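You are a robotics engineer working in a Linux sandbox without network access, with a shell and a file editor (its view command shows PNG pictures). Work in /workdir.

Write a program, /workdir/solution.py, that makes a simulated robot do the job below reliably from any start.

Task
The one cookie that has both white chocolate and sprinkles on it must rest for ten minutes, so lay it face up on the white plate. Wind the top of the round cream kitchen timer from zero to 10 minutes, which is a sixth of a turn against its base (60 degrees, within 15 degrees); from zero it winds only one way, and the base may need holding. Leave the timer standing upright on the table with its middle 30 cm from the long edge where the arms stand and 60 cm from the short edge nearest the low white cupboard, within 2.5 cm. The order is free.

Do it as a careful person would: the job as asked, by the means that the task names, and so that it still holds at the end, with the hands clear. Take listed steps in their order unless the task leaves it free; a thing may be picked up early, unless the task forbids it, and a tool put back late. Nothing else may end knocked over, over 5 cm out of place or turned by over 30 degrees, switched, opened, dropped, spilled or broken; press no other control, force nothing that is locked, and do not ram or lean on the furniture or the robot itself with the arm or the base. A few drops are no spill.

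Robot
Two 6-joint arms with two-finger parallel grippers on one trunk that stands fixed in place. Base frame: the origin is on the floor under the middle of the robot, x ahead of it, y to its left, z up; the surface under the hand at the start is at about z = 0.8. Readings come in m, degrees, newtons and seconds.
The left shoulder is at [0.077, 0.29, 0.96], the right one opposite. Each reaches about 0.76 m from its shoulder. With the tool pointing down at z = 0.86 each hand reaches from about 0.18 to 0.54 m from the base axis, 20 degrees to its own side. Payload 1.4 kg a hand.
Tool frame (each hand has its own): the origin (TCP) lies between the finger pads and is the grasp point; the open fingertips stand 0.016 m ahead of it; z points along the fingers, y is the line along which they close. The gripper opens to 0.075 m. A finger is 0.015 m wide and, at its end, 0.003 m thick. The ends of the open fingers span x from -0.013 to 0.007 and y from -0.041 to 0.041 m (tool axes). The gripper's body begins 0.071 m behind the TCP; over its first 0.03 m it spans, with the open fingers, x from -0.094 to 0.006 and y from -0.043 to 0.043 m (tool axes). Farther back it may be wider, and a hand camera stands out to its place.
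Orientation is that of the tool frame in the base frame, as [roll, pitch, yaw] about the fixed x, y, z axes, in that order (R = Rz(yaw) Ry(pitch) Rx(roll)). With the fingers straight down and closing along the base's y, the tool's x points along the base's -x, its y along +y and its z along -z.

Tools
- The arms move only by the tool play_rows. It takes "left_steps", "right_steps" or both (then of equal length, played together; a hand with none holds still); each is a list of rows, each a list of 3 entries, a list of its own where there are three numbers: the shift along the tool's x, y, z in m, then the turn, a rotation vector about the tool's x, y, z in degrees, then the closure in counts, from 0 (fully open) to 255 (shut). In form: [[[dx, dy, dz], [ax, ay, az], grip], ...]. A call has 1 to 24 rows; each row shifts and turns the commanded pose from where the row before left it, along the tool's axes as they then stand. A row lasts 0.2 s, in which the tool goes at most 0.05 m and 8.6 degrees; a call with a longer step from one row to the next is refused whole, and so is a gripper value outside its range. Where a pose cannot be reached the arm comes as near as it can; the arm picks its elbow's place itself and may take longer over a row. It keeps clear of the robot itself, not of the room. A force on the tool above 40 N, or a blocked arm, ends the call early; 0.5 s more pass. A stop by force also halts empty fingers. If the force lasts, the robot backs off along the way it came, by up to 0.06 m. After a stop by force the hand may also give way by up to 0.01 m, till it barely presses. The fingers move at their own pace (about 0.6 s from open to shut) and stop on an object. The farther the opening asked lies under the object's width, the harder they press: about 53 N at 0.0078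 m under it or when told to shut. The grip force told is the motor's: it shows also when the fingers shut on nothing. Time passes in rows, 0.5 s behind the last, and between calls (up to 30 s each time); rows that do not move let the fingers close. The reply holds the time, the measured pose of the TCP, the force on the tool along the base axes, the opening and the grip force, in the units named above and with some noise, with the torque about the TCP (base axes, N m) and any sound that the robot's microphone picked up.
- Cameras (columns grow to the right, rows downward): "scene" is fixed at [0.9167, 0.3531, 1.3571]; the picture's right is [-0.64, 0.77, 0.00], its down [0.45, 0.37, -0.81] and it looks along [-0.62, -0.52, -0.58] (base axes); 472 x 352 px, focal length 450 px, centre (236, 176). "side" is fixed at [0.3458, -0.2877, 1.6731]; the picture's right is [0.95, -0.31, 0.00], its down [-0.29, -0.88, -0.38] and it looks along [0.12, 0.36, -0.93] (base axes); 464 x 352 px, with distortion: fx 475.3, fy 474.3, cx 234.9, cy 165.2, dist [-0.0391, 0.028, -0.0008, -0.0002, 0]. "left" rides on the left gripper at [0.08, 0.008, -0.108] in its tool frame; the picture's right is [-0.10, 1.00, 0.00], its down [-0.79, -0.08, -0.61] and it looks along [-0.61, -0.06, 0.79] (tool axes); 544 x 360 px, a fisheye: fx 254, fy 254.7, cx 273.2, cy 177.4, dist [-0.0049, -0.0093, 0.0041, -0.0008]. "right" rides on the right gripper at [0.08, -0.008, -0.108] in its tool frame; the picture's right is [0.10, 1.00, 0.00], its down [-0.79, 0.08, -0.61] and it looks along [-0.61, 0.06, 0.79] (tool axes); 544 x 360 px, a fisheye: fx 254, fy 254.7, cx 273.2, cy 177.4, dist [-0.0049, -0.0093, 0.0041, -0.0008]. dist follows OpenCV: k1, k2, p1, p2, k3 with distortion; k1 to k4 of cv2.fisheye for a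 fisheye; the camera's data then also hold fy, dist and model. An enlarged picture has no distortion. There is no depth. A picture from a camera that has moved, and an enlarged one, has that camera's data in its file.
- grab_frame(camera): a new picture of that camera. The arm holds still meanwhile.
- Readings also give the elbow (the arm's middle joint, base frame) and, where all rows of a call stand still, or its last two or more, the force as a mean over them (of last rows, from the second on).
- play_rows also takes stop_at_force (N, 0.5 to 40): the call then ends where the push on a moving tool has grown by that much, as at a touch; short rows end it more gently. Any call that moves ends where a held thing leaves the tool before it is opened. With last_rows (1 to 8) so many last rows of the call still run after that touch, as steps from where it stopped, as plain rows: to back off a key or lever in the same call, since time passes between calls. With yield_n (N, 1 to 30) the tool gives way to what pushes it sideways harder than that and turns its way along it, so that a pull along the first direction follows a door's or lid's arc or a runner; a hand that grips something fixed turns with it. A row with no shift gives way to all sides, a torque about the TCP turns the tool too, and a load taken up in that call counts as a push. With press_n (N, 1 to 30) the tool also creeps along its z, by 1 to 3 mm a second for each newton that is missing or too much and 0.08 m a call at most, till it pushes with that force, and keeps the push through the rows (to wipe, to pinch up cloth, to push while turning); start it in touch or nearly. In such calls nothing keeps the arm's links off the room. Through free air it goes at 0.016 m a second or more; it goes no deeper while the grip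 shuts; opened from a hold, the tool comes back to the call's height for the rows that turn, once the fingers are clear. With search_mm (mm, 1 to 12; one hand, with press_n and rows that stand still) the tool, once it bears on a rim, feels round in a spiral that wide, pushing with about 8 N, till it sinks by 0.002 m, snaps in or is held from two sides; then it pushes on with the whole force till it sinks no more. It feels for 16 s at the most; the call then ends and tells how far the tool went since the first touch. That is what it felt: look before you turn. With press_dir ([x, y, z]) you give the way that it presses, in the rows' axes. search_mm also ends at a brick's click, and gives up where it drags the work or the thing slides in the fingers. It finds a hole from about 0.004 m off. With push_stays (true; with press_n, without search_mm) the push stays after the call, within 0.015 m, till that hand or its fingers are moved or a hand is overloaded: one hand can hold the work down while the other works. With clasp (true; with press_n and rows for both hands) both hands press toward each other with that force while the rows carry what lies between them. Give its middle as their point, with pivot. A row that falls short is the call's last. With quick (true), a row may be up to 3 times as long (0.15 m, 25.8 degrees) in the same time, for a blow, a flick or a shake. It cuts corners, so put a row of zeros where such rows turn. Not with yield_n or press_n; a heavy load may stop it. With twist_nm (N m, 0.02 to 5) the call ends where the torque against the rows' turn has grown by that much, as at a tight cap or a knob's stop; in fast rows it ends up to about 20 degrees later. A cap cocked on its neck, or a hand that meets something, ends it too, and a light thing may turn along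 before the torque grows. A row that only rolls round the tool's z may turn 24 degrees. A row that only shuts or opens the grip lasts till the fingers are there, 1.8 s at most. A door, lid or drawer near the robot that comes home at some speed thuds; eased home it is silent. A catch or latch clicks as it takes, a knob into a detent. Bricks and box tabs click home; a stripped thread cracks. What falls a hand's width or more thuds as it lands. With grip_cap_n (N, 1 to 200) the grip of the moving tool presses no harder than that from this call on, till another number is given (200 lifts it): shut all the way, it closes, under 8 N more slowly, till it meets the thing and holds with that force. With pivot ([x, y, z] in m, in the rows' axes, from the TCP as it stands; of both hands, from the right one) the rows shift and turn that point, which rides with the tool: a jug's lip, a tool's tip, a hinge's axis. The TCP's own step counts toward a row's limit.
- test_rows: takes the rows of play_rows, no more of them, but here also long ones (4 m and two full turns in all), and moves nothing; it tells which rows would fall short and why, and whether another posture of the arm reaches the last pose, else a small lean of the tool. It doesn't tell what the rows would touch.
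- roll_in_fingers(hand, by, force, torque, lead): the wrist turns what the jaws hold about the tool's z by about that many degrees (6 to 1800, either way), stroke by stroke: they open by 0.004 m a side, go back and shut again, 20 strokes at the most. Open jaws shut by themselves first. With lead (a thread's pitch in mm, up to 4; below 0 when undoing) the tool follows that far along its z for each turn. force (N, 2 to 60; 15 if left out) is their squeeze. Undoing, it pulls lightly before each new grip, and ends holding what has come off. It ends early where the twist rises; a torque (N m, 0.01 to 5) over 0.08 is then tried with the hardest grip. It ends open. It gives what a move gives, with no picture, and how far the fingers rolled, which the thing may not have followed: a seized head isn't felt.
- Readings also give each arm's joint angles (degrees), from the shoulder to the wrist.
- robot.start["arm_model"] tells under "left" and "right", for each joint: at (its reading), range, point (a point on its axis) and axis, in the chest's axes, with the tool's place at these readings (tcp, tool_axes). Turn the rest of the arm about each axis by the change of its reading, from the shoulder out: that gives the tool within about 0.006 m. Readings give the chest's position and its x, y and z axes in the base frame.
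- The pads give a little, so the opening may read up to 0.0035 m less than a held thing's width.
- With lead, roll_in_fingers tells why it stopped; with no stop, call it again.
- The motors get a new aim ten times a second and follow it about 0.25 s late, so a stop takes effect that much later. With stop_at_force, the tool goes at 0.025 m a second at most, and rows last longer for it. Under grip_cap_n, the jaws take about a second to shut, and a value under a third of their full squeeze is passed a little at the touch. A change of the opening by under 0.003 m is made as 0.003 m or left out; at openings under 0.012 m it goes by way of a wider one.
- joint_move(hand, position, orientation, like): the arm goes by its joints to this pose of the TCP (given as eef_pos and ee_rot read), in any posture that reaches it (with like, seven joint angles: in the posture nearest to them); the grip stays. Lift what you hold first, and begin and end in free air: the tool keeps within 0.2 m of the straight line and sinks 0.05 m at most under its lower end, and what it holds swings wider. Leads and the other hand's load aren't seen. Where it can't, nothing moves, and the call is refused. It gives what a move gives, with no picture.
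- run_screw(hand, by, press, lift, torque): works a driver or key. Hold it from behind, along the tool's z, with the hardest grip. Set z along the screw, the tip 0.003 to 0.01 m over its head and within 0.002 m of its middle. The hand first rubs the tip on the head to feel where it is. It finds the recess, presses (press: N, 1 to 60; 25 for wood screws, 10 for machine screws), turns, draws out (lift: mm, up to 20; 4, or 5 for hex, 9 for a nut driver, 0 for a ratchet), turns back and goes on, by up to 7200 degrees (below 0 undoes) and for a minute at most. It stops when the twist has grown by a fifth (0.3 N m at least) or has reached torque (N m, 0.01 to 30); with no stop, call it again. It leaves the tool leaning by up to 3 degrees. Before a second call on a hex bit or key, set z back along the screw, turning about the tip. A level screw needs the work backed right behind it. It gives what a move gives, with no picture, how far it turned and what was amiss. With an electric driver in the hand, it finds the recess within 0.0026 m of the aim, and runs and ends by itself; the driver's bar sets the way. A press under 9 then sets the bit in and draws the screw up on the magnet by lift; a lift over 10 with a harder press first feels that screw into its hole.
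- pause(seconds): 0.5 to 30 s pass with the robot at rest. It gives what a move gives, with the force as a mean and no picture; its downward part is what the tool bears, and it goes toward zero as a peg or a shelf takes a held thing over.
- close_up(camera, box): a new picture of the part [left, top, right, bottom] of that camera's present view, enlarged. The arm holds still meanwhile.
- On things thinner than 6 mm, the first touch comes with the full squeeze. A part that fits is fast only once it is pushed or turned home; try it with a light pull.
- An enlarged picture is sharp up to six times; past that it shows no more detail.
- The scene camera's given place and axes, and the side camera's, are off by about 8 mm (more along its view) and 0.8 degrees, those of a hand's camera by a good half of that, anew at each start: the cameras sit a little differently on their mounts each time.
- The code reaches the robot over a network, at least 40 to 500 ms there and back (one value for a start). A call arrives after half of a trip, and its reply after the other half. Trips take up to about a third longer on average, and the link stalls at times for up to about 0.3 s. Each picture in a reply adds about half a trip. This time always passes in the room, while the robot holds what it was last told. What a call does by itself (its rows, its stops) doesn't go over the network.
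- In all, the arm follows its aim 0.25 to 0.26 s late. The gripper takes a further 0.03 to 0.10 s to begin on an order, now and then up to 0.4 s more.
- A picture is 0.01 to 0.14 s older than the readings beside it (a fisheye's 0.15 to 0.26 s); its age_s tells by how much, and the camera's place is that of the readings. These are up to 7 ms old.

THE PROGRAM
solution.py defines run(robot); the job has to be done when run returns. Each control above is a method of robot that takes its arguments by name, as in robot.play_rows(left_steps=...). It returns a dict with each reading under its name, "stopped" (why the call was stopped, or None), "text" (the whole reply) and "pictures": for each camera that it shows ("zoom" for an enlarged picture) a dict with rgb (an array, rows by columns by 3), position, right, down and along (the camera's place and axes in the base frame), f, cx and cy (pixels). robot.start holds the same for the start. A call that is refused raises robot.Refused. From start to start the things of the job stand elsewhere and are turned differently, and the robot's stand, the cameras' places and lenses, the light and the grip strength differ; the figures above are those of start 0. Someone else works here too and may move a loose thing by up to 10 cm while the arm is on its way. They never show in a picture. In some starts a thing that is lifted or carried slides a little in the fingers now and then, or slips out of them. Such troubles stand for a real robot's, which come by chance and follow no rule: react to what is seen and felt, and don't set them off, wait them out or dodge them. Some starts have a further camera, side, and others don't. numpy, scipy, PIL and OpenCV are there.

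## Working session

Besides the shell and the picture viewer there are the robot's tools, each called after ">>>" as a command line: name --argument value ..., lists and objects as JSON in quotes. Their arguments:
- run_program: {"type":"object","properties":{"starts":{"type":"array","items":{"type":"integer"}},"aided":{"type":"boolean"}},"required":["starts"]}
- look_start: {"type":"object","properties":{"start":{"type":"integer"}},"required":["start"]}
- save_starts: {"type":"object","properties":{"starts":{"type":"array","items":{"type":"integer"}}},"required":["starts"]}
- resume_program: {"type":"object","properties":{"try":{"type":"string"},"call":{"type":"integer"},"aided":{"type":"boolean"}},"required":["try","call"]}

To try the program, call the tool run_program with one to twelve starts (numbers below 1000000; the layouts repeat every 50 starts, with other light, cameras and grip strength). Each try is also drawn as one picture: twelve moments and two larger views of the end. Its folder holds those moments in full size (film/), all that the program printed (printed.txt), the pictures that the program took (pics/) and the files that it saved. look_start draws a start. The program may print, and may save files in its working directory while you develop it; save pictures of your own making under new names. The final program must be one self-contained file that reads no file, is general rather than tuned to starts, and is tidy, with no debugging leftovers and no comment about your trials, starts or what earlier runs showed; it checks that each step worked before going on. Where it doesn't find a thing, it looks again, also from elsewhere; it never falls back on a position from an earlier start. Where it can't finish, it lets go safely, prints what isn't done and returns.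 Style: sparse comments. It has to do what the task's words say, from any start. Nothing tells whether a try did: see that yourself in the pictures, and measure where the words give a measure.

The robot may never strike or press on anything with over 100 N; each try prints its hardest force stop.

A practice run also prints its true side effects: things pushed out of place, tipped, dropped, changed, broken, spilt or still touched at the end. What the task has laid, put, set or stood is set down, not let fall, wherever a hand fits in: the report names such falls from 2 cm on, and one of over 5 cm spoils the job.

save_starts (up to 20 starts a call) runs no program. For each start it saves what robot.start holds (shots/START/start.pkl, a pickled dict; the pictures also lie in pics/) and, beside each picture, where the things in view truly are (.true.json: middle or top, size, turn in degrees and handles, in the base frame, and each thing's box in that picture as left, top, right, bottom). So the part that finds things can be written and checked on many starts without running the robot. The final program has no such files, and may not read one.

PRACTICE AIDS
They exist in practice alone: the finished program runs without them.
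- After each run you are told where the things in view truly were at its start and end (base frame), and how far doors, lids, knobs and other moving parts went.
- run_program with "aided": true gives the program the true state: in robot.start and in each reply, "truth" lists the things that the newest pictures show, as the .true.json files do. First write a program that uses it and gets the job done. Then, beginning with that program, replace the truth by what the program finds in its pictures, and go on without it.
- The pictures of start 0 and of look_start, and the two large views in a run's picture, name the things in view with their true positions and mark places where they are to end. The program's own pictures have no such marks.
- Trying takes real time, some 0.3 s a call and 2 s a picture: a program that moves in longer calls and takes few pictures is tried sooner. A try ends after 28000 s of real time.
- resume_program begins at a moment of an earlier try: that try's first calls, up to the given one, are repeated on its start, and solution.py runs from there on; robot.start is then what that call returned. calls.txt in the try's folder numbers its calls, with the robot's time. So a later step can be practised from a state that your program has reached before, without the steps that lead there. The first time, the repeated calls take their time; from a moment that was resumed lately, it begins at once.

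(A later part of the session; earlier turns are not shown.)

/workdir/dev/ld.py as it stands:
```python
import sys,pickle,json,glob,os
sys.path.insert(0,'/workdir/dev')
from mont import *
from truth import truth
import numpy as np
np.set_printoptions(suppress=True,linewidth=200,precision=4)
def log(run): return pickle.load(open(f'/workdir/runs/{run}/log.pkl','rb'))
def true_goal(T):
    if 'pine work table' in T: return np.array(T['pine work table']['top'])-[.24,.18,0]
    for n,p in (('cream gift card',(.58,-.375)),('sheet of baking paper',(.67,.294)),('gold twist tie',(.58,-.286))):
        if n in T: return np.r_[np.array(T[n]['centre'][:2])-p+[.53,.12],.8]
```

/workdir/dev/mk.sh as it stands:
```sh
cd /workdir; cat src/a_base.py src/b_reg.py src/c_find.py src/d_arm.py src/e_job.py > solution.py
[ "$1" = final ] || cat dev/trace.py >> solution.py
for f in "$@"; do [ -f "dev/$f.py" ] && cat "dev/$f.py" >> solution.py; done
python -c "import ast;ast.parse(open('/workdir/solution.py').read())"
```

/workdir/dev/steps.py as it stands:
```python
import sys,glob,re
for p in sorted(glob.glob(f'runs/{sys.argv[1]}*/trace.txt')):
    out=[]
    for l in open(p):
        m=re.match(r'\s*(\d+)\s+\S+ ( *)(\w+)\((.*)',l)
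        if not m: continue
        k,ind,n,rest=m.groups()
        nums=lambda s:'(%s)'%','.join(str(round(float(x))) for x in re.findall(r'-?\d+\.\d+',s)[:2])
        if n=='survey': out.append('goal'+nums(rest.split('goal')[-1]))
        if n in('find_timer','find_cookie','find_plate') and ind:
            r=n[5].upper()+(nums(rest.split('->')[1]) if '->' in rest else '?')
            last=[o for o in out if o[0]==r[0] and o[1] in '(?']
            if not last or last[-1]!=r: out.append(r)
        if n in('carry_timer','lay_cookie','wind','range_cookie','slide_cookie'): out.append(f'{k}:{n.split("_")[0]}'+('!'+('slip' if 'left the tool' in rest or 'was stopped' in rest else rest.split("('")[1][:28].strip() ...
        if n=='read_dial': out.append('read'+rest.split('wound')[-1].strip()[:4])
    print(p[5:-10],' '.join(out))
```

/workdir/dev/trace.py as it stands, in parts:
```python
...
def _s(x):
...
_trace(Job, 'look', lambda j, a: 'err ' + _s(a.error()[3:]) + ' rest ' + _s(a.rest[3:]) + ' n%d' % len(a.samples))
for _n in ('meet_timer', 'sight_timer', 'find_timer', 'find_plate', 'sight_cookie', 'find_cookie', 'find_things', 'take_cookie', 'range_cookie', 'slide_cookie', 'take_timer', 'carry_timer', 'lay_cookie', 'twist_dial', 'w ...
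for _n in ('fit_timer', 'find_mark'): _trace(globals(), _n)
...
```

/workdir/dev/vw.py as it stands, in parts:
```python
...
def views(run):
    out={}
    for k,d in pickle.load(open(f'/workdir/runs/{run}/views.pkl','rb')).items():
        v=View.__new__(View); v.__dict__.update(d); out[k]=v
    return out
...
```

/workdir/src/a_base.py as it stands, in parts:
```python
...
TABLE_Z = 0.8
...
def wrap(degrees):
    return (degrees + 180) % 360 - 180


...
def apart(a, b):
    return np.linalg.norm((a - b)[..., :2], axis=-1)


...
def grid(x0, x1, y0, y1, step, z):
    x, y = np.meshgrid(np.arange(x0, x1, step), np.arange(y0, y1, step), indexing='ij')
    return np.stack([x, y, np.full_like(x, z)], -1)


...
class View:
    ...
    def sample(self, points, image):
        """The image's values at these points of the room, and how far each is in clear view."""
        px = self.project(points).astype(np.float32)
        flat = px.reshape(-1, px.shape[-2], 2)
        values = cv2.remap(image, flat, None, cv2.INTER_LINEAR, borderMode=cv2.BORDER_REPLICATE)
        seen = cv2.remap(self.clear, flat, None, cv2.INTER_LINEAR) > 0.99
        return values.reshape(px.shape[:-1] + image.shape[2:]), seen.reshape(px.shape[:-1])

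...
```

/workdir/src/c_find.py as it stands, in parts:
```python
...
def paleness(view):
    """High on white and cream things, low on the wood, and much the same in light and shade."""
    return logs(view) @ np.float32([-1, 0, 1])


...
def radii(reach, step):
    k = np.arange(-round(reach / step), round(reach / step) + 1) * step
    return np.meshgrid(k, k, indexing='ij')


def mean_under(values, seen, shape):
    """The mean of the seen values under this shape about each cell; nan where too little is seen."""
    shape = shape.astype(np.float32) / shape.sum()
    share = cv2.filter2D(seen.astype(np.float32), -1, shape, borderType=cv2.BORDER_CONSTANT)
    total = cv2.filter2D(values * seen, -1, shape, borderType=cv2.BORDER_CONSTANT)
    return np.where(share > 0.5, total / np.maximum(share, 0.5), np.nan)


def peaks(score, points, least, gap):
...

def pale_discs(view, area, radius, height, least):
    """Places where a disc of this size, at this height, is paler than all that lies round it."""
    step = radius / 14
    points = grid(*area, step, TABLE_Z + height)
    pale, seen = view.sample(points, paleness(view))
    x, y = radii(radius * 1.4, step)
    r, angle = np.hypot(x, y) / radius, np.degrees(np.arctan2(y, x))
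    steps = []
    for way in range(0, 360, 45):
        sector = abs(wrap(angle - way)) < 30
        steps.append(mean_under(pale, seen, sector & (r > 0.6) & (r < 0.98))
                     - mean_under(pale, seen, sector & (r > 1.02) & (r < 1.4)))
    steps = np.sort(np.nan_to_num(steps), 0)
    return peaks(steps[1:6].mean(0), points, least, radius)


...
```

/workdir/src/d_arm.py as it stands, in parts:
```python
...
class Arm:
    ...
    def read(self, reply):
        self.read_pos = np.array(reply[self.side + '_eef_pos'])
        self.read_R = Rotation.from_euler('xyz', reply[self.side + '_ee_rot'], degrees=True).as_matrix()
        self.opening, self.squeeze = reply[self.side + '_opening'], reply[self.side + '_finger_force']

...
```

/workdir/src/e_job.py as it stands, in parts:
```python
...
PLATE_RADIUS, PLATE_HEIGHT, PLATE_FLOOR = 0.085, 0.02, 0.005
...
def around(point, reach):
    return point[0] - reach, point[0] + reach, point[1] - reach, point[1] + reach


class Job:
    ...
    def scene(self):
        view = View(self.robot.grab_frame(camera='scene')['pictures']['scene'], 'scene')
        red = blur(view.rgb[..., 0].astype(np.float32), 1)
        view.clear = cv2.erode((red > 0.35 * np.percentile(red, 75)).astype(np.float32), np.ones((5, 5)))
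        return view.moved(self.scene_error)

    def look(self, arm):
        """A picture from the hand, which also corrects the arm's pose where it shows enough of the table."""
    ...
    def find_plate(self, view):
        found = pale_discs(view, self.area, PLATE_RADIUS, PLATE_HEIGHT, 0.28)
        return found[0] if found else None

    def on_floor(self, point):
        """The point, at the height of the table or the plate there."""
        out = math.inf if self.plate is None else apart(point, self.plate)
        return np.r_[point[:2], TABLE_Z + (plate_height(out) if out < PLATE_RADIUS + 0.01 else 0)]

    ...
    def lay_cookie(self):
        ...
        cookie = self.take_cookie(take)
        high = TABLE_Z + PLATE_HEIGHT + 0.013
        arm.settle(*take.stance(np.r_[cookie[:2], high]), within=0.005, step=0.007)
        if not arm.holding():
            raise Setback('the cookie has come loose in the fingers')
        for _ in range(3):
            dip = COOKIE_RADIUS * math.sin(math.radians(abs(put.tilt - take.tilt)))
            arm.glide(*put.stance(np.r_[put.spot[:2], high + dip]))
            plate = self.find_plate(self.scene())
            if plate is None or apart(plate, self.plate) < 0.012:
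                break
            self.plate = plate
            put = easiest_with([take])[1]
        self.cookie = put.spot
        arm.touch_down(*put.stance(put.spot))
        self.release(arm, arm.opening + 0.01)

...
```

View /workdir/view/pp.png

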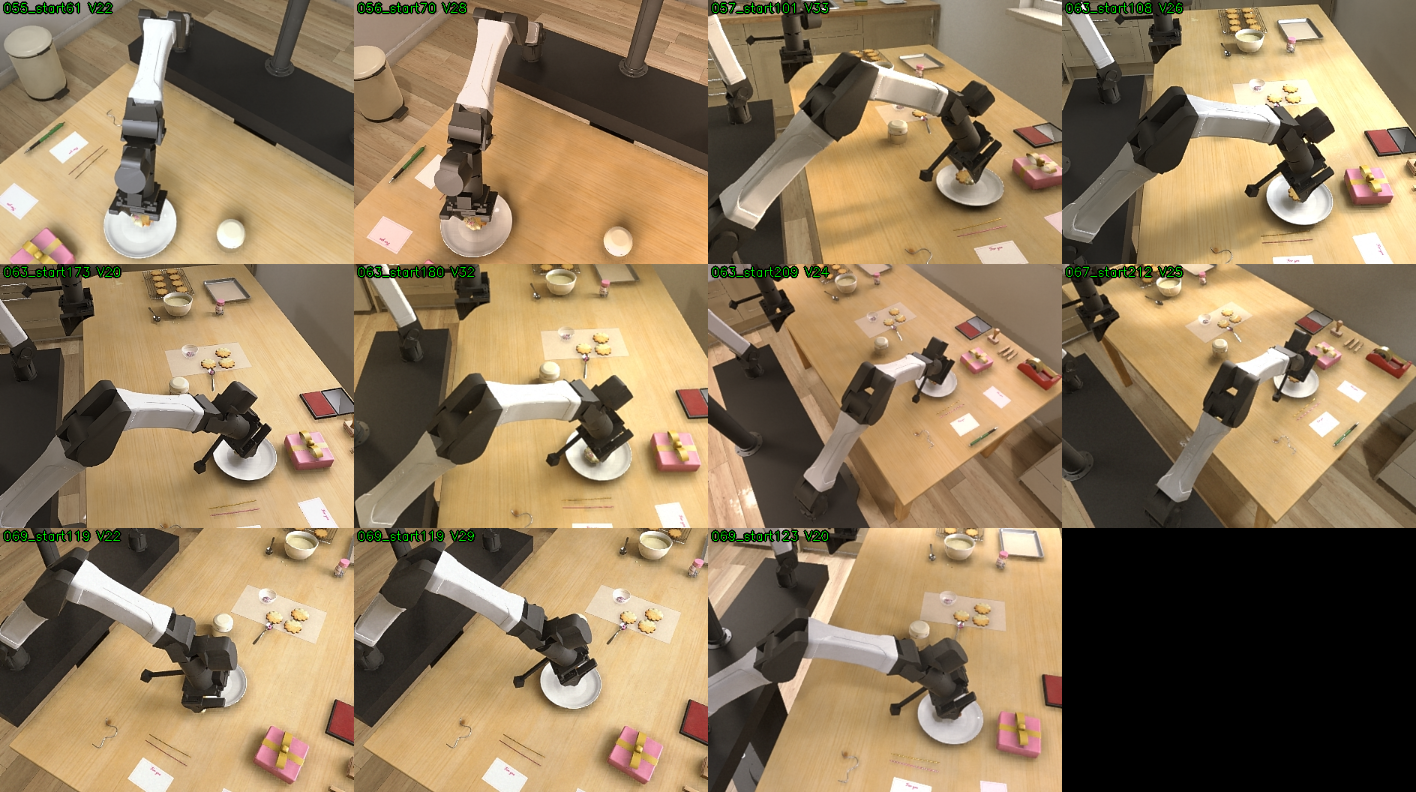

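```bash
cd /workdir && cat > dev/t_pp2.py <<'EOF'
exec(open('/workdir/dev/vw.py').read())
import re,glob
def discs(view, area, radius, height, pick):
    step = radius / 14
    points = grid(*area, step, TABLE_Z + height)
    pale, seen = view.sample(points, paleness(view))
    x, y = radii(radius * 1.4, step)
    r, angle = np.hypot(x, y) / radius, np.degrees(np.arctan2(y, x))
    steps = []
    for way in range(0, 360, 45):
        sector = abs(wrap(angle - way)) < 30
        steps.append(mean_under(pale, seen, sector & (r > 0.6) & (r < 0.98)) - mean_under(pale, seen, sector & (r > 1.02) & (r < 1.4)))
    steps = np.sort(np.nan_to_num(steps), 0)
    sc=steps[pick].mean(0); out=[]
    for p in peaks(sc,points,0.02,0.03)[:2]: out.append((p,sc[apart(points,p)<1e-4].max()))
    return out
for d in sorted(glob.glob('runs/05[5-7]_*')+glob.glob('runs/06[3789]_*')):
    tr=open(d+'/trace.txt').read().split('\n'); V=None; inlay=False; last=None; todo=None
    for line in tr:
        if re.match(r'\s*\d+\s+\S+ \w',line): inlay='lay_cookie' in line
        m=re.match(r'\s*(\d+)\s+\S+\s+find_plate\(V(\d+)\)(?: -> (\[.*\]))?',line)
        if m and not inlay and m[3]:
            last=np.array(eval(m[3]))/1000
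            if todo:
                V=V or views(d[5:]); v=V[todo[0]]; s=d[5:]+(' ok ' if todo[2] else ' ?? ')
                for pick in (slice(1,6),slice(4,8),slice(3,7)):
                    s+=' | '+' '.join('%3.0fmm %.2f'%(apart(p,last)*1000,c) for p,c in discs(v,around(todo[1],0.22),PLATE_RADIUS,PLATE_HEIGHT,pick))
                if not todo[2] or hash(d)%4==0: print(s)
                todo=None
        if m and inlay: todo=(int(m[2]),last,bool(m[3]))
EOF
python dev/t_pp2.py
```

```text
055_start61 ??  |   2mm 0.22  35mm 0.10 |   5mm 0.41  28mm 0.29 |   2mm 0.36  28mm 0.20
055_start62 ok  |   5mm 0.41  29mm 0.13 |   5mm 0.46  28mm 0.31 |   5mm 0.44  29mm 0.25
055_start65 ok  |   7mm 0.33  32mm 0.13 |   7mm 0.52  32mm 0.33 |   7mm 0.46  32mm 0.23
055_start68 ok  |   7mm 0.44  24mm 0.16 |   7mm 0.51  24mm 0.35 |   7mm 0.48  24mm 0.28
056_start69 ok  |   8mm 0.33  26mm 0.17 |   2mm 0.50  31mm 0.34 |   2mm 0.46  31mm 0.25
056_start70 ??  |   2mm 0.26  32mm 0.12 |   2mm 0.47  32mm 0.31 |   2mm 0.44  32mm 0.24
056_start73 ok  |   7mm 0.44  24mm 0.20 |   7mm 0.48  24mm 0.34 |   7mm 0.46  24mm 0.29
056_start75 ok  |   5mm 0.35  27mm 0.15 |   5mm 0.49  26mm 0.33 |   5mm 0.47  27mm 0.27
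057_start101 ??  |  13mm 0.26  18mm 0.09 |   5mm 0.45  33mm 0.28 |   5mm 0.42  33mm 0.18
057_start87 ok  |   5mm 0.38  26mm 0.21 |   5mm 0.45  32mm 0.30 |   5mm 0.44  34mm 0.24
057_start88 ok  |   2mm 0.34  32mm 0.18 |   2mm 0.45  32mm 0.33 |   2mm 0.42  32mm 0.28
063_start105 ok  |   5mm 0.35  33mm 0.10 |   5mm 0.45  37mm 0.28 |   5mm 0.45  26mm 0.20
063_start108 ??  |   2mm 0.26  28mm 0.08 |   2mm 0.50  32mm 0.28 |   8mm 0.46  25mm 0.19
063_start173 ??  |   8mm 0.24  34mm 0.13 |   8mm 0.46  34mm 0.32 |   8mm 0.43  34mm 0.24
063_start176 ok  |   2mm 0.39 111mm 0.15 |   2mm 0.41  33mm 0.28 |   2mm 0.40  32mm 0.23
063_start180 ??  |   2mm 0.25  35mm 0.09 |   2mm 0.52  35mm 0.31 |   2mm 0.46  35mm 0.20
063_start209 ??  |  16mm 0.20  15mm 0.14 |   5mm 0.43  98mm 0.29 |   9mm 0.35 107mm 0.21
067_start212 ??  |   2mm 0.20 105mm 0.12 |   2mm 0.42 103mm 0.28 |   2mm 0.36 105mm 0.20
068_start104 ok  |   5mm 0.33  32mm 0.15 |   5mm 0.50  28mm 0.30 |   5mm 0.45  29mm 0.24
068_start107 ok  |   5mm 0.43  27mm 0.18 |   7mm 0.46  24mm 0.34 |   5mm 0.45  27mm 0.26
068_start110 ok  |   5mm 0.32  29mm 0.13 |   2mm 0.46  28mm 0.32 |   2mm 0.43  28mm 0.26
068_start112 ok  |   2mm 0.44  28mm 0.17 |   2mm 0.48  28mm 0.31 |   2mm 0.46  28mm 0.25
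068_start114 ok  |   7mm 0.42  24mm 0.18 |   7mm 0.46  26mm 0.30 |   7mm 0.44  26mm 0.25
068_start118 ok  |   2mm 0.34  29mm 0.12 |   5mm 0.45  26mm 0.32 |   2mm 0.43  29mm 0.22
069_start119 ??  |   5mm 0.07 227mm 0.04 |   5mm 0.27  36mm 0.17 |  13mm 0.17  20mm 0.09
069_start119 ??  |   2mm 0.22  29mm 0.10 |   2mm 0.45  30mm 0.28 |   2mm 0.40  29mm 0.20
069_start123 ??  |  14mm 0.27  17mm 0.18 |   2mm 0.47  32mm 0.32 |   2mm 0.45  38mm 0.24
069_start125 ok  |   5mm 0.33  27mm 0.12 |   5mm 0.45  29mm 0.28 |   7mm 0.43  28mm 0.20
069_start126 ok  |   5mm 0.39  27mm 0.24 |   2mm 0.45  32mm 0.31 |   2mm 0.43  35mm 0.26
```

```bash
cd /workdir && python - <<'EOF'
p='src/c_find.py'; s=open(p).read()
s=s.replace('''def pale_discs(view, area, radius, height, least):
    """Places where a disc of this size, at this height, is paler than all that lies round it."""''','''def pale_discs(view, area, radius, height, least, half=False):
    """Places where a disc of this size, at this height, is paler than what lies round it, or round half of it."""''')
s=s.replace('''    return peaks(steps[1:6].mean(0), points, least, radius)''','''    return peaks((steps[4:] if half else steps[1:6]).mean(0), points, least, radius)''')
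open(p,'w').write(s)
p='src/e_job.py'; s=open(p).read()
s=s.replace('''    def on_floor(self, point):''','''    def sight_plate(self, view):
        """The plate's middle, if it shows near its last place from under a hand."""
        found = pale_discs(view, around(self.plate, 0.23), PLATE_RADIUS, PLATE_HEIGHT, 0.3, half=True)
        return next((place for place in found if apart(place, self.plate) < 0.12), None)

    def on_floor(self, point):''')
s=s.replace('''            plate = self.find_plate(self.scene())
            if plate is None or''','''            plate = self.sight_plate(self.scene())
            if plate is None:
                plate = self.sight_plate(self.look(arm))
            if plate is None or''')
open(p,'w').write(s)
p='dev/trace.py'; s=open(p).read()
s=s.replace("'find_plate', ","'find_plate', 'sight_plate', ")
open(p,'w').write(s)
open('dev/both.py','w').write('''

_sp = Job.sight_plate
def _both(self, view):
    r = _sp(self, view)
    if view.camera == 'scene':
        arm = next(a for a in self.arms if a.grip)
        h = _sp(self, self.look(arm))
        print('plate', _s(self.plate), 'scene', _s(r), 'hand', _s(h))
    return r
Job.sight_plate = _both
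''')
EOF
sh dev/mk.sh both; grep -n "find_plate\|sight_plate" dev/steps.py src/e_job.py
```

```text
dev/steps.py:10:        if n in('find_timer','find_cookie','find_plate') and ind:
src/e_job.py:199:    def find_plate(self, view):
src/e_job.py:203:    def sight_plate(self, view):
src/e_job.py:246:        missing = {'plate': self.find_plate, 'timer': self.find_timer, 'cookie': self.find_cookie}
src/e_job.py:424:            plate = self.sight_plate(self.scene())
src/e_job.py:426:                plate = self.sight_plate(self.look(arm))
```

>>> run_program --starts '[119]'

```text
start 119: the program ran to its end; ended at 314 s after 179 calls; force stops 0; side effects: none; picture: runs/070_start119/film.png
truly, at the start (base frame, m): sprinkled dipped cookie middle [0.326, -0.095, 0.804], turned -168.0 degrees; side plate middle [0.544, -0.16, 0.81], turned 164.0 degrees; dial middle [0.624, 0.043, 0.848], turned to 0.0 degrees (shut 0.0, open 355.0); kitchen timer middle [0.624, 0.043, 0.817], turned -57.0 degrees; pine work table top [0.72, 0.3, 0.8], turned -90.0 degrees; bent silver twist tie middle [0.377, -0.337, 0.801]; gold twist tie middle [0.53, -0.286, 0.801]; small steel spoon middle [0.606, 0.174, 0.805], turned -102.0 degrees; pink twist tie middle [0.53, -0.307, 0.801]; small glass bowl of sprinkles middle [0.563, 0.327, 0.815], turned -90.0 degrees; near right dipped cookie middle [0.615, 0.26, 0.804], turned -90.0 degrees; cream gift card middle [0.53, -0.375, 0.8], turned -4.0 degrees
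truly, at the end (base frame, m): sprinkled dipped cookie middle [0.542, -0.163, 0.81], turned -179.0 degrees; side plate middle [0.544, -0.16, 0.81], turned 164.0 degrees; dial middle [0.486, 0.116, 0.848], turned to 62.2 degrees (shut 0.0, open 355.0); kitchen timer middle [0.486, 0.116, 0.817], turned -65.0 degrees; pine work table top [0.72, 0.3, 0.8], turned -90.0 degrees; bent silver twist tie middle [0.377, -0.337, 0.801]; cream gift card middle [0.53, -0.375, 0.8], turned -4.0 degrees; pink twist tie middle [0.53, -0.307, 0.801]; gold twist tie middle [0.53, -0.286, 0.801]; pen middle [0.55, -0.45, 0.805], turned -2.0 degrees; stirring spoon middle [0.475, 0.63, 0.807], turned -82.0 degrees; small glass bowl of sprinkles middle [0.563, 0.327, 0.815], turned -90.0 degrees
truly, parts that move: dial turns from 0 (shut) to 355 (open) degrees: 0 at the start, 0 to 64.4 on the way, 62.2 at the end
plate [545.4, -162.1, 800.0] scene [546.2, -161.4, 800.0] hand [552.2, -155.3, 800.0]
Done.
```

>>> run_program --starts '[131,132,133,134,135,136,137,138,139,150,151,153]'

```text
start 131: the program ran to its end; ended at 372 s after 188 calls; force stops 0; side effects: none; picture: runs/071_start131/film.png
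truly, at the start (base frame, m): sprinkled dipped cookie middle [0.413, -0.058, 0.804], turned -124.0 degrees; side plate middle [0.582, -0.076, 0.81], turned -178.0 degrees; dial middle [0.439, 0.031, 0.848], turned to 0.0 degrees (shut 0.0, open 355.0); kitchen timer middle [0.439, 0.031, 0.817], turned 170.0 degrees; pine work table top [0.72, 0.35, 0.8], turned -90.0 degrees; bent silver twist tie middle [0.377, -0.287, 0.801]; gold twist tie middle [0.53, -0.236, 0.801]; pink twist tie middle [0.53, -0.257, 0.801]; cream gift card middle [0.53, -0.325, 0.8], turned -4.0 degrees; small steel spoon middle [0.606, 0.224, 0.805], turned -102.0 degrees; small glass bowl of sprinkles middle [0.563, 0.377, 0.815], turned -90.0 degrees; near right dipped cookie middle [0.615, 0.31, 0.804], turned -90.0 degrees; pen middle [0.55, -0.4, 0.805], turned -2.0 degrees; sheet of baking paper middle [0.62, 0.344, 0.8], its own corners [[0.477, 0.423, 0.8], [0.478, 0.264, 0.8], [0.763, 0.265, 0.8], [0.762, 0.424, 0.8]], 100% lying open
truly, at the end (base frame, m): sprinkled dipped cookie middle [0.53, -0.065, 0.81], turned -109.0 degrees; side plate middle [0.527, -0.069, 0.81], turned -178.0 degrees; dial middle [0.483, 0.17, 0.848], turned to 62.2 degrees (shut 0.0, open 355.0); kitchen timer middle [0.483, 0.17, 0.817], turned -152.0 degrees; pine work table top [0.72, 0.35, 0.8], turned -90.0 degrees; bent silver twist tie middle [0.377, -0.287, 0.801]; cream gift card middle [0.53, -0.325, 0.8], turned -4.0 degrees; pen middle [0.55, -0.4, 0.805], turned -2.0 degrees; pink twist tie middle [0.53, -0.257, 0.801]; small glass bowl of sprinkles middle [0.563, 0.377, 0.815], turned -90.0 degrees; gold twist tie middle [0.53, -0.236, 0.801]; stirring spoon middle [0.475, 0.68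, 0.807], turned -82.0 degrees; near right dipped cookie middle [0.615, 0.31, 0.804], turned -90.0 degrees; sheet of baking paper middle [0.62, 0.344, 0.8], its own corners [[0.477, 0.423, 0.8], [0.478, 0.264, 0.8], [0.763, 0.265, 0.8], [0.762, 0.424, 0.8]], 100% lying open
truly, parts that move: dial turns from 0 (shut) to 355 (open) degrees: 0 at the start, 0 to 64.4 on the way, 62.2 at the end
plate [529.1, -64.2, 800.0] scene [529.8, -69.6, 800.0] hand [535.9, -63.5, 800.0]
Done.

start 132: the program ran to its end; ended at 281 s after 172 calls; force stops 0; side effects: none; picture: runs/071_start132/film.png
truly, at the start (base frame, m): sprinkled dipped cookie middle [0.365, -0.072, 0.804], turned 39.0 degrees; side plate middle [0.639, -0.064, 0.81], turned -99.0 degrees; dial middle [0.526, 0.095, 0.848], turned to 0.0 degrees (shut 0.0, open 355.0); kitchen timer middle [0.526, 0.095, 0.817], turned 13.0 degrees; pine work table top [0.77, 0.35, 0.8], turned -90.0 degrees; bent silver twist tie middle [0.427, -0.287, 0.801]; gold twist tie middle [0.58, -0.236, 0.801]; pink twist tie middle [0.58, -0.257, 0.801]; cream gift card middle [0.58, -0.325, 0.8], turned -4.0 degrees; small steel spoon middle [0.656, 0.224, 0.805], turned -102.0 degrees; small glass bowl of sprinkles middle [0.613, 0.377, 0.815], turned -90.0 degrees; pen middle [0.6, -0.4, 0.805], turned -2.0 degrees; near right dipped cookie middle [0.665, 0.31, 0.804], turned -90.0 degrees
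truly, at the end (base frame, m): sprinkled dipped cookie middle [0.641, -0.065, 0.81], turned 34.0 degrees; side plate middle [0.639, -0.064, 0.81], turned -99.0 degrees; dial middle [0.533, 0.174, 0.848], turned to 62.5 degrees (shut 0.0, open 355.0); kitchen timer middle [0.533, 0.174, 0.817], turned -48.0 degrees; pine work table top [0.77, 0.35, 0.8], turned -90.0 degrees; bent silver twist tie middle [0.427, -0.287, 0.801]; cream gift card middle [0.58, -0.325, 0.8], turned -4.0 degrees; pen middle [0.6, -0.4, 0.805], turned -2.0 degrees; small glass bowl of sprinkles middle [0.613, 0.377, 0.815], turned -90.0 degrees; pink twist tie middle [0.58, -0.257, 0.801]; gold twist tie middle [0.58, -0.236, 0.801]
truly, parts that move: dial turns from 0 (shut) to 355 (open) degrees: 0 at the start, 0 to 64.6 on the way, 62.5 at the end
plate [637.8, -62.7, 800.0] scene [638.5, -62.0, 800.0] hand [638.5, -62.0, 800.0]
Done.

start 133: the program ran to its end; ended at 296 s after 184 calls; force stops 0; side effects: none; picture: runs/071_start133/film.png
truly, at the start (base frame, m): sprinkled dipped cookie middle [0.353, -0.083, 0.804], turned -52.0 degrees; side plate middle [0.607, -0.074, 0.81], turned -165.0 degrees; dial middle [0.555, 0.085, 0.848], turned to 0.0 degrees (shut 0.0, open 355.0); kitchen timer middle [0.555, 0.085, 0.817], turned 63.0 degrees; pine work table top [0.77, 0.4, 0.8], turned -90.0 degrees; bent silver twist tie middle [0.427, -0.237, 0.801]; gold twist tie middle [0.58, -0.186, 0.801]; pink twist tie middle [0.58, -0.206, 0.801]; cream gift card middle [0.58, -0.275, 0.8], turned -4.0 degrees; pen middle [0.6, -0.35, 0.805], turned -2.0 degrees; small steel spoon middle [0.656, 0.274, 0.805], turned -102.0 degrees
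truly, at the end (base frame, m): sprinkled dipped cookie middle [0.613, -0.076, 0.81], turned -66.0 degrees; side plate middle [0.607, -0.075, 0.81], turned -165.0 degrees; dial middle [0.532, 0.22, 0.848], turned to 62.4 degrees (shut 0.0, open 355.0); kitchen timer middle [0.532, 0.22, 0.817], turned -33.0 degrees; pine work table top [0.77, 0.4, 0.8], turned -90.0 degrees; bent silver twist tie middle [0.427, -0.237, 0.801]; cream gift card middle [0.58, -0.275, 0.8], turned -4.0 degrees; pen middle [0.6, -0.35, 0.805], turned -2.0 degrees; small glass bowl of sprinkles middle [0.613, 0.427, 0.815], turned -90.0 degrees; pink twist tie middle [0.58, -0.206, 0.801]; gold twist tie middle [0.58, -0.186, 0.801]
truly, parts that move: dial turns from 0 (shut) to 355 (open) degrees: 0 at the start, 0 to 64.5 on the way, 62.4 at the end
plate [610.2, -77.4, 800.0] scene [610.9, -76.7, 800.0] hand [610.9, -76.7, 800.0]
Done.

start 134: the program ran to its end; ended at 284 s after 184 calls; force stops 0; side effects: none; picture: runs/071_start134/film.png
truly, at the start (base frame, m): sprinkled dipped cookie middle [0.449, -0.095, 0.804], turned 75.0 degrees; side plate middle [0.644, -0.111, 0.81], turned 98.0 degrees; dial middle [0.659, 0.091, 0.848], turned to 0.0 degrees (shut 0.0, open 355.0); kitchen timer middle [0.659, 0.091, 0.817], turned 34.0 degrees; pine work table top [0.77, 0.35, 0.8], turned -90.0 degrees; bent silver twist tie middle [0.427, -0.287, 0.801]; pen middle [0.6, -0.4, 0.805], turned -2.0 degrees; cream gift card middle [0.58, -0.325, 0.8], turned -4.0 degrees; small steel spoon middle [0.656, 0.224, 0.805], turned -102.0 degrees; pink twist tie middle [0.58, -0.256, 0.801]; gold twist tie middle [0.58, -0.236, 0.801]; small glass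 bowl of sprinkles middle [0.613, 0.377, 0.815], turned -90.0 degrees; near right dipped cookie middle [0.665, 0.31, 0.804], turned -90.0 degrees
truly, at the end (base frame, m): sprinkled dipped cookie middle [0.649, -0.111, 0.81], turned 66.0 degrees; side plate middle [0.644, -0.111, 0.81], turned 98.0 degrees; dial middle [0.533, 0.175, 0.848], turned to 61.2 degrees (shut 0.0, open 355.0); kitchen timer middle [0.533, 0.175, 0.817], turned -42.0 degrees; pine work table top [0.77, 0.35, 0.8], turned -90.0 degrees; bent silver twist tie middle [0.427, -0.287, 0.801]; cream gift card middle [0.58, -0.325, 0.8], turned -4.0 degrees; pen middle [0.6, -0.4, 0.805], turned -2.0 degrees; pink twist tie middle [0.58, -0.256, 0.801]; small glass bowl of sprinkles middle [0.613, 0.377, 0.815], turned -90.0 degrees; gold twist tie middle [0.58, -0.236, 0.801]
truly, parts that move: dial turns from 0 (shut) to 355 (open) degrees: 0 at the start, 0 to 63.2 on the way, 61.2 at the end; peg jaw turns from 0 (shut) to 14 (open) degrees: -0 at the start, -0 to -0 on the way, -0 at the end
plate [647.7, -111.8, 800.0] scene [648.4, -111.1, 800.0] hand [648.4, -111.1, 800.0]
Done.

start 135: the program ran to its end; ended at 1500 s after 720 calls; force stops 0; side effects: dipped cookie broken; picture: runs/071_start135/film.png
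truly, at the start (base frame, m): sprinkled dipped cookie middle [0.396, -0.161, 0.804], turned 112.0 degrees; side plate middle [0.557, -0.13, 0.81], turned 75.0 degrees; dial middle [0.436, 0.063, 0.848], turned to 0.0 degrees (shut 0.0, open 355.0); kitchen timer middle [0.436, 0.063, 0.817], turned 157.0 degrees; pine work table top [0.72, 0.3, 0.8], turned -90.0 degrees; bent silver twist tie middle [0.377, -0.337, 0.801]; gold twist tie middle [0.53, -0.286, 0.801]; pink twist tie middle [0.53, -0.307, 0.801]; small steel spoon middle [0.606, 0.174, 0.805], turned -102.0 degrees; small glass bowl of sprinkles middle [0.563, 0.327, 0.815], turned -90.0 degrees; cream gift card middle [0.53, -0.375, 0.8], turned -4.0 degrees; near right dipped cookie middle [0.615, 0.26, 0.804], turned -90.0 degrees; sheet of baking paper middle [0.62, 0.294, 0.8], its own corners [[0.477, 0.373, 0.8], [0.478, 0.214, 0.8], [0.763, 0.215, 0.8], [0.762, 0.374, 0.8]], 100% lying open; far right dipped cookie middle [0.68, 0.251, 0.804], turned -90.0 degrees; pen middle [0.55, -0.45, 0.805], turned -2.0 degrees
truly, at the end (base frame, m): sprinkled dipped cookie middle [7.6, -1.702, -59.996], turned 112.0 degrees; side plate middle [0.557, -0.13, 0.81], turned 75.0 degrees; dial middle [0.48, 0.116, 0.848], turned to -0.0 degrees (shut 0.0, open 355.0); kitchen timer middle [0.48, 0.116, 0.817], turned -165.0 degrees; pine work table top [0.72, 0.3, 0.8], turned -90.0 degrees; bent silver twist tie middle [0.377, -0.337, 0.801]; cream gift card middle [0.53, -0.375, 0.8], turned -4.0 degrees; pink twist tie middle [0.53, -0.307, 0.801]; gold twist tie middle [0.53, -0.286, 0.801]; pen middle [0.55, -0.45, 0.805], turned -2.0 degrees; small glass bowl of sprinkles middle [0.563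, 0.327, 0.815], turned -90.0 degrees; stirring spoon middle [0.475, 0.63, 0.807], turned -82.0 degrees; sheet of baking paper middle [0.62, 0.294, 0.8], its own corners [[0.477, 0.373, 0.8], [0.478, 0.214, 0.8], [0.763, 0.215, 0.8], [0.762, 0.374, 0.8]], 100% lying open; near right dipped cookie middle [0.615, 0.26, 0.804], turned -90.0 degrees
truly, parts that move: dial turns from 0 (shut) to 355 (open) degrees: 0 at the start, 0 to 0 on the way, -0 at the end
heard crash 115
Looking again: the right arm was stopped: stopped in row 1 (right hand): the held thing left the tool; the commanded pose is now the measured one.
Looking again: not found: cookie.
Looking again: the fingers did not close on the cookie.
Looking again: not found: cookie.
Looking again: not found: cookie.
Looking again: not found: cookie.
Looking again: not found: cookie.
Looking again: not found: cookie.
Looking again: not found: cookie.
Looking again: not found: cookie.
Looking again: not found: cookie.
Looking again: not found: cookie.
Looking again: not found: cookie.
Looking again: not found: cookie.
Looking again: not found: cookie.
Looking again: not found: cookie.
Looking again: not found: cookie.
Looking again: not found: cookie.
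Looking again: not found: cookie.
Not done: lay the cookie on the plate, wind the timer.

start 136: the program ran to its end; ended at 282 s after 182 calls; force stops 0; side effects: none; picture: runs/071_start136/film.png
truly, at the start (base frame, m): sprinkled dipped cookie middle [0.315, -0.122, 0.804], turned 103.0 degrees; side plate middle [0.61, -0.062, 0.81], turned -96.0 degrees; dial middle [0.439, 0.013, 0.848], turned to 0.0 degrees (shut 0.0, open 355.0); kitchen timer middle [0.439, 0.013, 0.817], turned -130.0 degrees; pine work table top [0.72, 0.35, 0.8], turned -90.0 degrees; bent silver twist tie middle [0.377, -0.287, 0.801]; gold twist tie middle [0.53, -0.236, 0.801]; pink twist tie middle [0.53, -0.257, 0.801]; cream gift card middle [0.53, -0.325, 0.8], turned -4.0 degrees; small steel spoon middle [0.606, 0.224, 0.805], turned -102.0 degrees; pen middle [0.55, -0.4, 0.805], turned -2.0 degrees; small glass bowl of sprinkles middle [0.563, 0.377, 0.815], turned -90.0 degrees; near right dipped cookie middle [0.615, 0.31, 0.804], turned -90.0 degrees; sheet of baking paper middle [0.62, 0.344, 0.8], its own corners [[0.477, 0.423, 0.8], [0.478, 0.264, 0.8], [0.763, 0.265, 0.8], [0.762, 0.424, 0.8]], 100% lying open
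truly, at the end (base frame, m): sprinkled dipped cookie middle [0.608, -0.065, 0.81], turned 92.0 degrees; side plate middle [0.61, -0.062, 0.81], turned -96.0 degrees; dial middle [0.483, 0.167, 0.848], turned to 62.9 degrees (shut 0.0, open 355.0); kitchen timer middle [0.483, 0.167, 0.817], turned -111.0 degrees; pine work table top [0.72, 0.35, 0.8], turned -90.0 degrees; bent silver twist tie middle [0.377, -0.287, 0.801]; cream gift card middle [0.53, -0.325, 0.8], turned -4.0 degrees; pen middle [0.55, -0.4, 0.805], turned -2.0 degrees; pink twist tie middle [0.53, -0.257, 0.801]; gold twist tie middle [0.53, -0.236, 0.801]; small glass bowl of sprinkles middle [0.563, 0.377, 0.815], turned -90.0 degrees; stirring spoon middle [0.475, 0.68, 0.807], turned -82.0 degrees; near right dipped cookie middle [0.615, 0.31, 0.804], turned -90.0 degrees; sheet of baking paper middle [0.62, 0.344, 0.8], its own corners [[0.477, 0.423, 0.8], [0.478, 0.264, 0.8], [0.763, 0.265, 0.8], [0.762, 0.424, 0.8]], 100% lying open
truly, parts that move: dial turns from 0 (shut) to 355 (open) degrees: 0 at the start, 0 to 64.6 on the way, 62.9 at the end
plate [605.8, -67.3, 800.0] scene [606.5, -66.5, 800.0] hand [612.6, -66.5, 800.0]
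Done.

start 137: the program ran to its end; ended at 312 s after 196 calls; force stops 0; side effects: none; picture: runs/071_start137/film.png
truly, at the start (base frame, m): sprinkled dipped cookie middle [0.39, 0.012, 0.804], turned -166.0 degrees; side plate middle [0.594, -0.085, 0.81], turned 92.0 degrees; dial middle [0.584, 0.126, 0.848], turned to 0.0 degrees (shut 0.0, open 355.0); kitchen timer middle [0.584, 0.126, 0.817], turned 83.0 degrees; pine work table top [0.77, 0.35, 0.8], turned -90.0 degrees; bent silver twist tie middle [0.427, -0.287, 0.801]; gold twist tie middle [0.58, -0.236, 0.801]; pink twist tie middle [0.58, -0.257, 0.801]; small steel spoon middle [0.656, 0.224, 0.805], turned -102.0 degrees; small glass bowl of sprinkles middle [0.613, 0.377, 0.815], turned -90.0 degrees; cream gift card middle [0.58, -0.325, 0.8], turned -4.0 degrees
truly, at the end (base frame, m): sprinkled dipped cookie middle [0.595, -0.087, 0.81], turned -172.0 degrees; side plate middle [0.594, -0.085, 0.81], turned 92.0 degrees; dial middle [0.53, 0.167, 0.848], turned to 62.2 degrees (shut 0.0, open 355.0); kitchen timer middle [0.53, 0.167, 0.817], turned -175.0 degrees; pine work table top [0.77, 0.35, 0.8], turned -90.0 degrees; bent silver twist tie middle [0.427, -0.287, 0.801]; cream gift card middle [0.58, -0.325, 0.8], turned -4.0 degrees; pen middle [0.6, -0.4, 0.805], turned -2.0 degrees; pink twist tie middle [0.58, -0.257, 0.801]; gold twist tie middle [0.58, -0.236, 0.801]; small glass bowl of sprinkles middle [0.613, 0.377, 0.815], turned -90.0 degrees; stirring spoon middle [0.525, 0.68, 0.807], turned -82.0 degrees
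truly, parts that move: dial turns from 0 (shut) to 355 (open) degrees: 0 at the start, 0 to 64 on the way, 62.2 at the end
Looking again: the cookie is no longer where it was.
plate [593.1, -89.0, 800.0] scene [593.8, -88.2, 800.0] hand [593.8, -88.2, 800.0]
Done.

start 138: the program ran to its end; ended at 279 s after 171 calls; force stops 0; side effects: none; picture: runs/071_start138/film.png
truly, at the start (base frame, m): sprinkled dipped cookie middle [0.427, -0.117, 0.804], turned -24.0 degrees; side plate middle [0.68, -0.131, 0.81], turned -10.0 degrees; dial middle [0.568, 0.06, 0.848], turned to 0.0 degrees (shut 0.0, open 355.0); kitchen timer middle [0.568, 0.06, 0.817], turned 23.0 degrees; pine work table top [0.82, 0.35, 0.8], turned -90.0 degrees; bent silver twist tie middle [0.477, -0.287, 0.801]; pen middle [0.65, -0.4, 0.805], turned -2.0 degrees; cream gift card middle [0.63, -0.325, 0.8], turned -4.0 degrees
truly, at the end (base frame, m): sprinkled dipped cookie middle [0.681, -0.133, 0.81], turned -35.0 degrees; side plate middle [0.68, -0.131, 0.81], turned -10.0 degrees; dial middle [0.582, 0.173, 0.848], turned to 62.0 degrees (shut 0.0, open 355.0); kitchen timer middle [0.582, 0.173, 0.817], turned -46.0 degrees; pine work table top [0.82, 0.35, 0.8], turned -90.0 degrees; bent silver twist tie middle [0.477, -0.287, 0.801]
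truly, parts that move: dial turns from 0 (shut) to 355 (open) degrees: 0 at the start, 0 to 64.1 on the way, 62 at the end; peg jaw turns from 0 (shut) to 14 (open) degrees: -0 at the start, -0 to -0 on the way, -0 at the end; peg jaw turns from 0 (shut) to 14 (open) degrees: -0 at the start, -0 to -0 on the way, -0 at the end; peg jaw turns from 0 (shut) to 14 (open) degrees: -0 at the start, -0 to -0 on the way, -0 at the end
plate [681.2, -132.5, 800.0] scene [681.9, -131.8, 800.0] hand [681.9, -131.8, 800.0]
Done.

start 139: the program ran to its end; ended at 399 s after 212 calls; force stops 0; side effects: none; picture: runs/071_start139/film.png
truly, at the start (base frame, m): sprinkled dipped cookie middle [0.545, -0.157, 0.804], turned -97.0 degrees; side plate middle [0.68, -0.14, 0.81], turned -90.0 degrees; dial middle [0.604, 0.017, 0.848], turned to 0.0 degrees (shut 0.0, open 355.0); kitchen timer middle [0.604, 0.017, 0.817], turned 84.0 degrees; pine work table top [0.82, 0.35, 0.8], turned -90.0 degrees; bent silver twist tie middle [0.477, -0.287, 0.801]; pen middle [0.65, -0.4, 0.805], turned -2.0 degrees; cream gift card middle [0.63, -0.325, 0.8], turned -4.0 degrees
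truly, at the end (base frame, m): sprinkled dipped cookie middle [0.681, -0.136, 0.81], turned -98.0 degrees; side plate middle [0.68, -0.14, 0.81], turned -90.0 degrees; dial middle [0.58, 0.169, 0.848], turned to 61.6 degrees (shut 0.0, open 355.0); kitchen timer middle [0.58, 0.169, 0.817], turned 166.0 degrees; pine work table top [0.82, 0.35, 0.8], turned -90.0 degrees; bent silver twist tie middle [0.477, -0.287, 0.801]
truly, parts that move: dial turns from 0 (shut) to 355 (open) degrees: 0 at the start, 0 to 63.9 on the way, 61.6 at the end
Looking again: the timer is no longer where it was.
plate [678.2, -140.1, 800.0] scene [678.9, -139.4, 800.0] hand [678.9, -139.4, 800.0]
Done.

start 150: the program ran to its end; ended at 364 s after 234 calls; force stops 0; side effects: none; picture: runs/071_start150/film.png
truly, at the start (base frame, m): sprinkled dipped cookie middle [0.39, -0.184, 0.804], turned -176.0 degrees; side plate middle [0.529, -0.103, 0.81], turned -87.0 degrees; dial middle [0.641, 0.067, 0.848], turned to 0.0 degrees (shut 0.0, open 355.0); kitchen timer middle [0.641, 0.067, 0.817], turned 165.0 degrees; pine work table top [0.77, 0.3, 0.8], turned -90.0 degrees; bent silver twist tie middle [0.427, -0.337, 0.801]; gold twist tie middle [0.58, -0.286, 0.801]; pink twist tie middle [0.58, -0.307, 0.801]; cream gift card middle [0.58, -0.375, 0.8], turned -4.0 degrees
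truly, at the end (base frame, m): sprinkled dipped cookie middle [0.53, -0.102, 0.81], turned 179.0 degrees; side plate middle [0.529, -0.103, 0.81], turned -87.0 degrees; dial middle [0.529, 0.12, 0.848], turned to 62.7 degrees (shut 0.0, open 355.0); kitchen timer middle [0.529, 0.12, 0.817], turned -154.0 degrees; pine work table top [0.77, 0.3, 0.8], turned -90.0 degrees; bent silver twist tie middle [0.427, -0.337, 0.801]; cream gift card middle [0.58, -0.375, 0.8], turned -4.0 degrees; pink twist tie middle [0.58, -0.307, 0.801]; gold twist tie middle [0.58, -0.286, 0.801]; stirring spoon middle [0.525, 0.63, 0.807], turned -82.0 degrees; pen middle [0.6, -0.45, 0.805], turned -2.0 degrees; small glass bowl of sprinkles middle [0.613, 0.327, 0.815], turned -90.0 degrees
truly, parts that move: dial turns from 0 (shut) to 355 (open) degrees: 0 at the start, 0 to 64.4 on the way, 62.7 at the end
Looking again: the cookie is no longer where it was.
plate [531.6, -103.1, 800.0] scene [532.3, -102.4, 800.0] hand [532.3, -96.3, 800.0]
Done.

start 151: the program ran to its end; ended at 336 s after 188 calls; force stops 0; side effects: none; picture: runs/071_start151/film.png
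truly, at the start (base frame, m): sprinkled dipped cookie middle [0.372, -0.178, 0.804], turned 147.0 degrees; side plate middle [0.624, -0.167, 0.81], turned 115.0 degrees; dial middle [0.533, 0.002, 0.848], turned to 0.0 degrees (shut 0.0, open 355.0); kitchen timer middle [0.533, 0.002, 0.817], turned -66.0 degrees; pine work table top [0.77, 0.3, 0.8], turned -90.0 degrees; bent silver twist tie middle [0.427, -0.337, 0.801]; gold twist tie middle [0.58, -0.286, 0.801]; pink twist tie middle [0.58, -0.307, 0.801]; small steel spoon middle [0.656, 0.174, 0.805], turned -102.0 degrees; small glass bowl of sprinkles middle [0.613, 0.327, 0.815], turned -90.0 degrees; cream gift card middle [0.58, -0.375, 0.8], turned -4.0 degrees; near right dipped cookie middle [0.665, 0.26, 0.804], turned -90.0 degrees; sheet of baking paper middle [0.67, 0.294, 0.8], its own corners [[0.527, 0.373, 0.8], [0.528, 0.214, 0.8], [0.813, 0.215, 0.8], [0.812, 0.374, 0.8]], 100% lying open
truly, at the end (base frame, m): sprinkled dipped cookie middle [0.627, -0.165, 0.81], turned 155.0 degrees; side plate middle [0.624, -0.167, 0.81], turned 115.0 degrees; dial middle [0.535, 0.119, 0.848], turned to 61.3 degrees (shut 0.0, open 355.0); kitchen timer middle [0.535, 0.119, 0.817], turned -66.0 degrees; pine work table top [0.77, 0.3, 0.8], turned -90.0 degrees; bent silver twist tie middle [0.427, -0.337, 0.801]; cream gift card middle [0.58, -0.375, 0.8], turned -4.0 degrees; pink twist tie middle [0.58, -0.307, 0.801]; gold twist tie middle [0.58, -0.286, 0.801]; pen middle [0.6, -0.45, 0.805], turned -2.0 degrees; stirring spoon middle [0.525, 0.63, 0.807], turned -82.0 degrees; small glass bowl of sprinkles middle [0.613, 0.327, 0.815], turned -90.0 degrees
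truly, parts that move: dial turns from 0 (shut) to 355 (open) degrees: 0 at the start, 0 to 63.5 on the way, 61.3 at the end
Looking again: the cookie is no longer where it was.
plate [624.1, -171.4, 800.0] scene [618.8, -164.6, 800.0] hand [624.9, -164.6, 800.0]
Done.

start 153: the program ran to its end; ended at 341 s after 212 calls; force stops 0; side effects: none; picture: runs/071_start153/film.png
truly, at the start (base frame, m): sprinkled dipped cookie middle [0.336, -0.017, 0.804], turned 85.0 degrees; side plate middle [0.599, -0.107, 0.81], turned 16.0 degrees; dial middle [0.442, 0.095, 0.848], turned to 0.0 degrees (shut 0.0, open 355.0); kitchen timer middle [0.442, 0.095, 0.817], turned 69.0 degrees; bent silver twist tie middle [0.377, -0.287, 0.801]; small glass bowl of sprinkles middle [0.563, 0.377, 0.815], turned -90.0 degrees; small steel spoon middle [0.606, 0.224, 0.805], turned -102.0 degrees; near right dipped cookie middle [0.615, 0.31, 0.804], turned -90.0 degrees; gold twist tie middle [0.53, -0.236, 0.801]; sheet of baking paper middle [0.62, 0.344, 0.8], its own corners [[0.477, 0.423, 0.8], [0.478, 0.264, 0.8], [0.763, 0.265, 0.8], [0.762, 0.424, 0.8]], 100% lying open; pink twist tie middle [0.53, -0.257, 0.801]; far right dipped cookie middle [0.68, 0.301, 0.804], turned -90.0 degrees; cream gift card middle [0.53, -0.325, 0.8], turned -4.0 degrees; far left dipped cookie middle [0.685, 0.364, 0.804], turned -90.0 degrees
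truly, at the end (base frame, m): sprinkled dipped cookie middle [0.601, -0.11, 0.81], turned 80.0 degrees; side plate middle [0.599, -0.107, 0.81], turned 16.0 degrees; dial middle [0.48, 0.174, 0.848], turned to 62.5 degrees (shut 0.0, open 355.0); kitchen timer middle [0.48, 0.174, 0.817], turned -173.0 degrees; pine work table top [0.72, 0.35, 0.8], turned -90.0 degrees; bent silver twist tie middle [0.377, -0.287, 0.801]; cream gift card middle [0.53, -0.325, 0.8], turned -4.0 degrees; pen middle [0.55, -0.4, 0.805], turned -2.0 degrees; pink twist tie middle [0.53, -0.257, 0.801]; small glass bowl of sprinkles middle [0.563, 0.377, 0.815], turned -90.0 degrees; gold twist tie middle [0.53, -0.236, 0.801]; stirring spoon middle [0.475, 0.68, 0.807], turned -82.0 degrees; near right dipped cookie middle [0.615, 0.31, 0.804], turned -90.0 degrees; sheet of baking paper middle [0.62, 0.344, 0.8], its own corners [[0.477, 0.423, 0.8], [0.478, 0.264, 0.8], [0.763, 0.265, 0.8], [0.762, 0.424, 0.8]], 100% lying open
truly, parts that move: dial turns from 0 (shut) to 355 (open) degrees: 0 at the start, 0 to 64.5 on the way, 62.5 at the end; peg jaw turns from 0 (shut) to 14 (open) degrees: -0 at the start, -0 to -0 on the way, -0 at the end
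Looking again: the left arm was stopped: stopped in row 1 (left hand): the held thing left the tool; the commanded pose is now the measured one.
plate [601.9, -108.2, 800.0] scene [602.6, -107.5, 800.0] hand [602.6, -107.5, 800.0]
Done.
```

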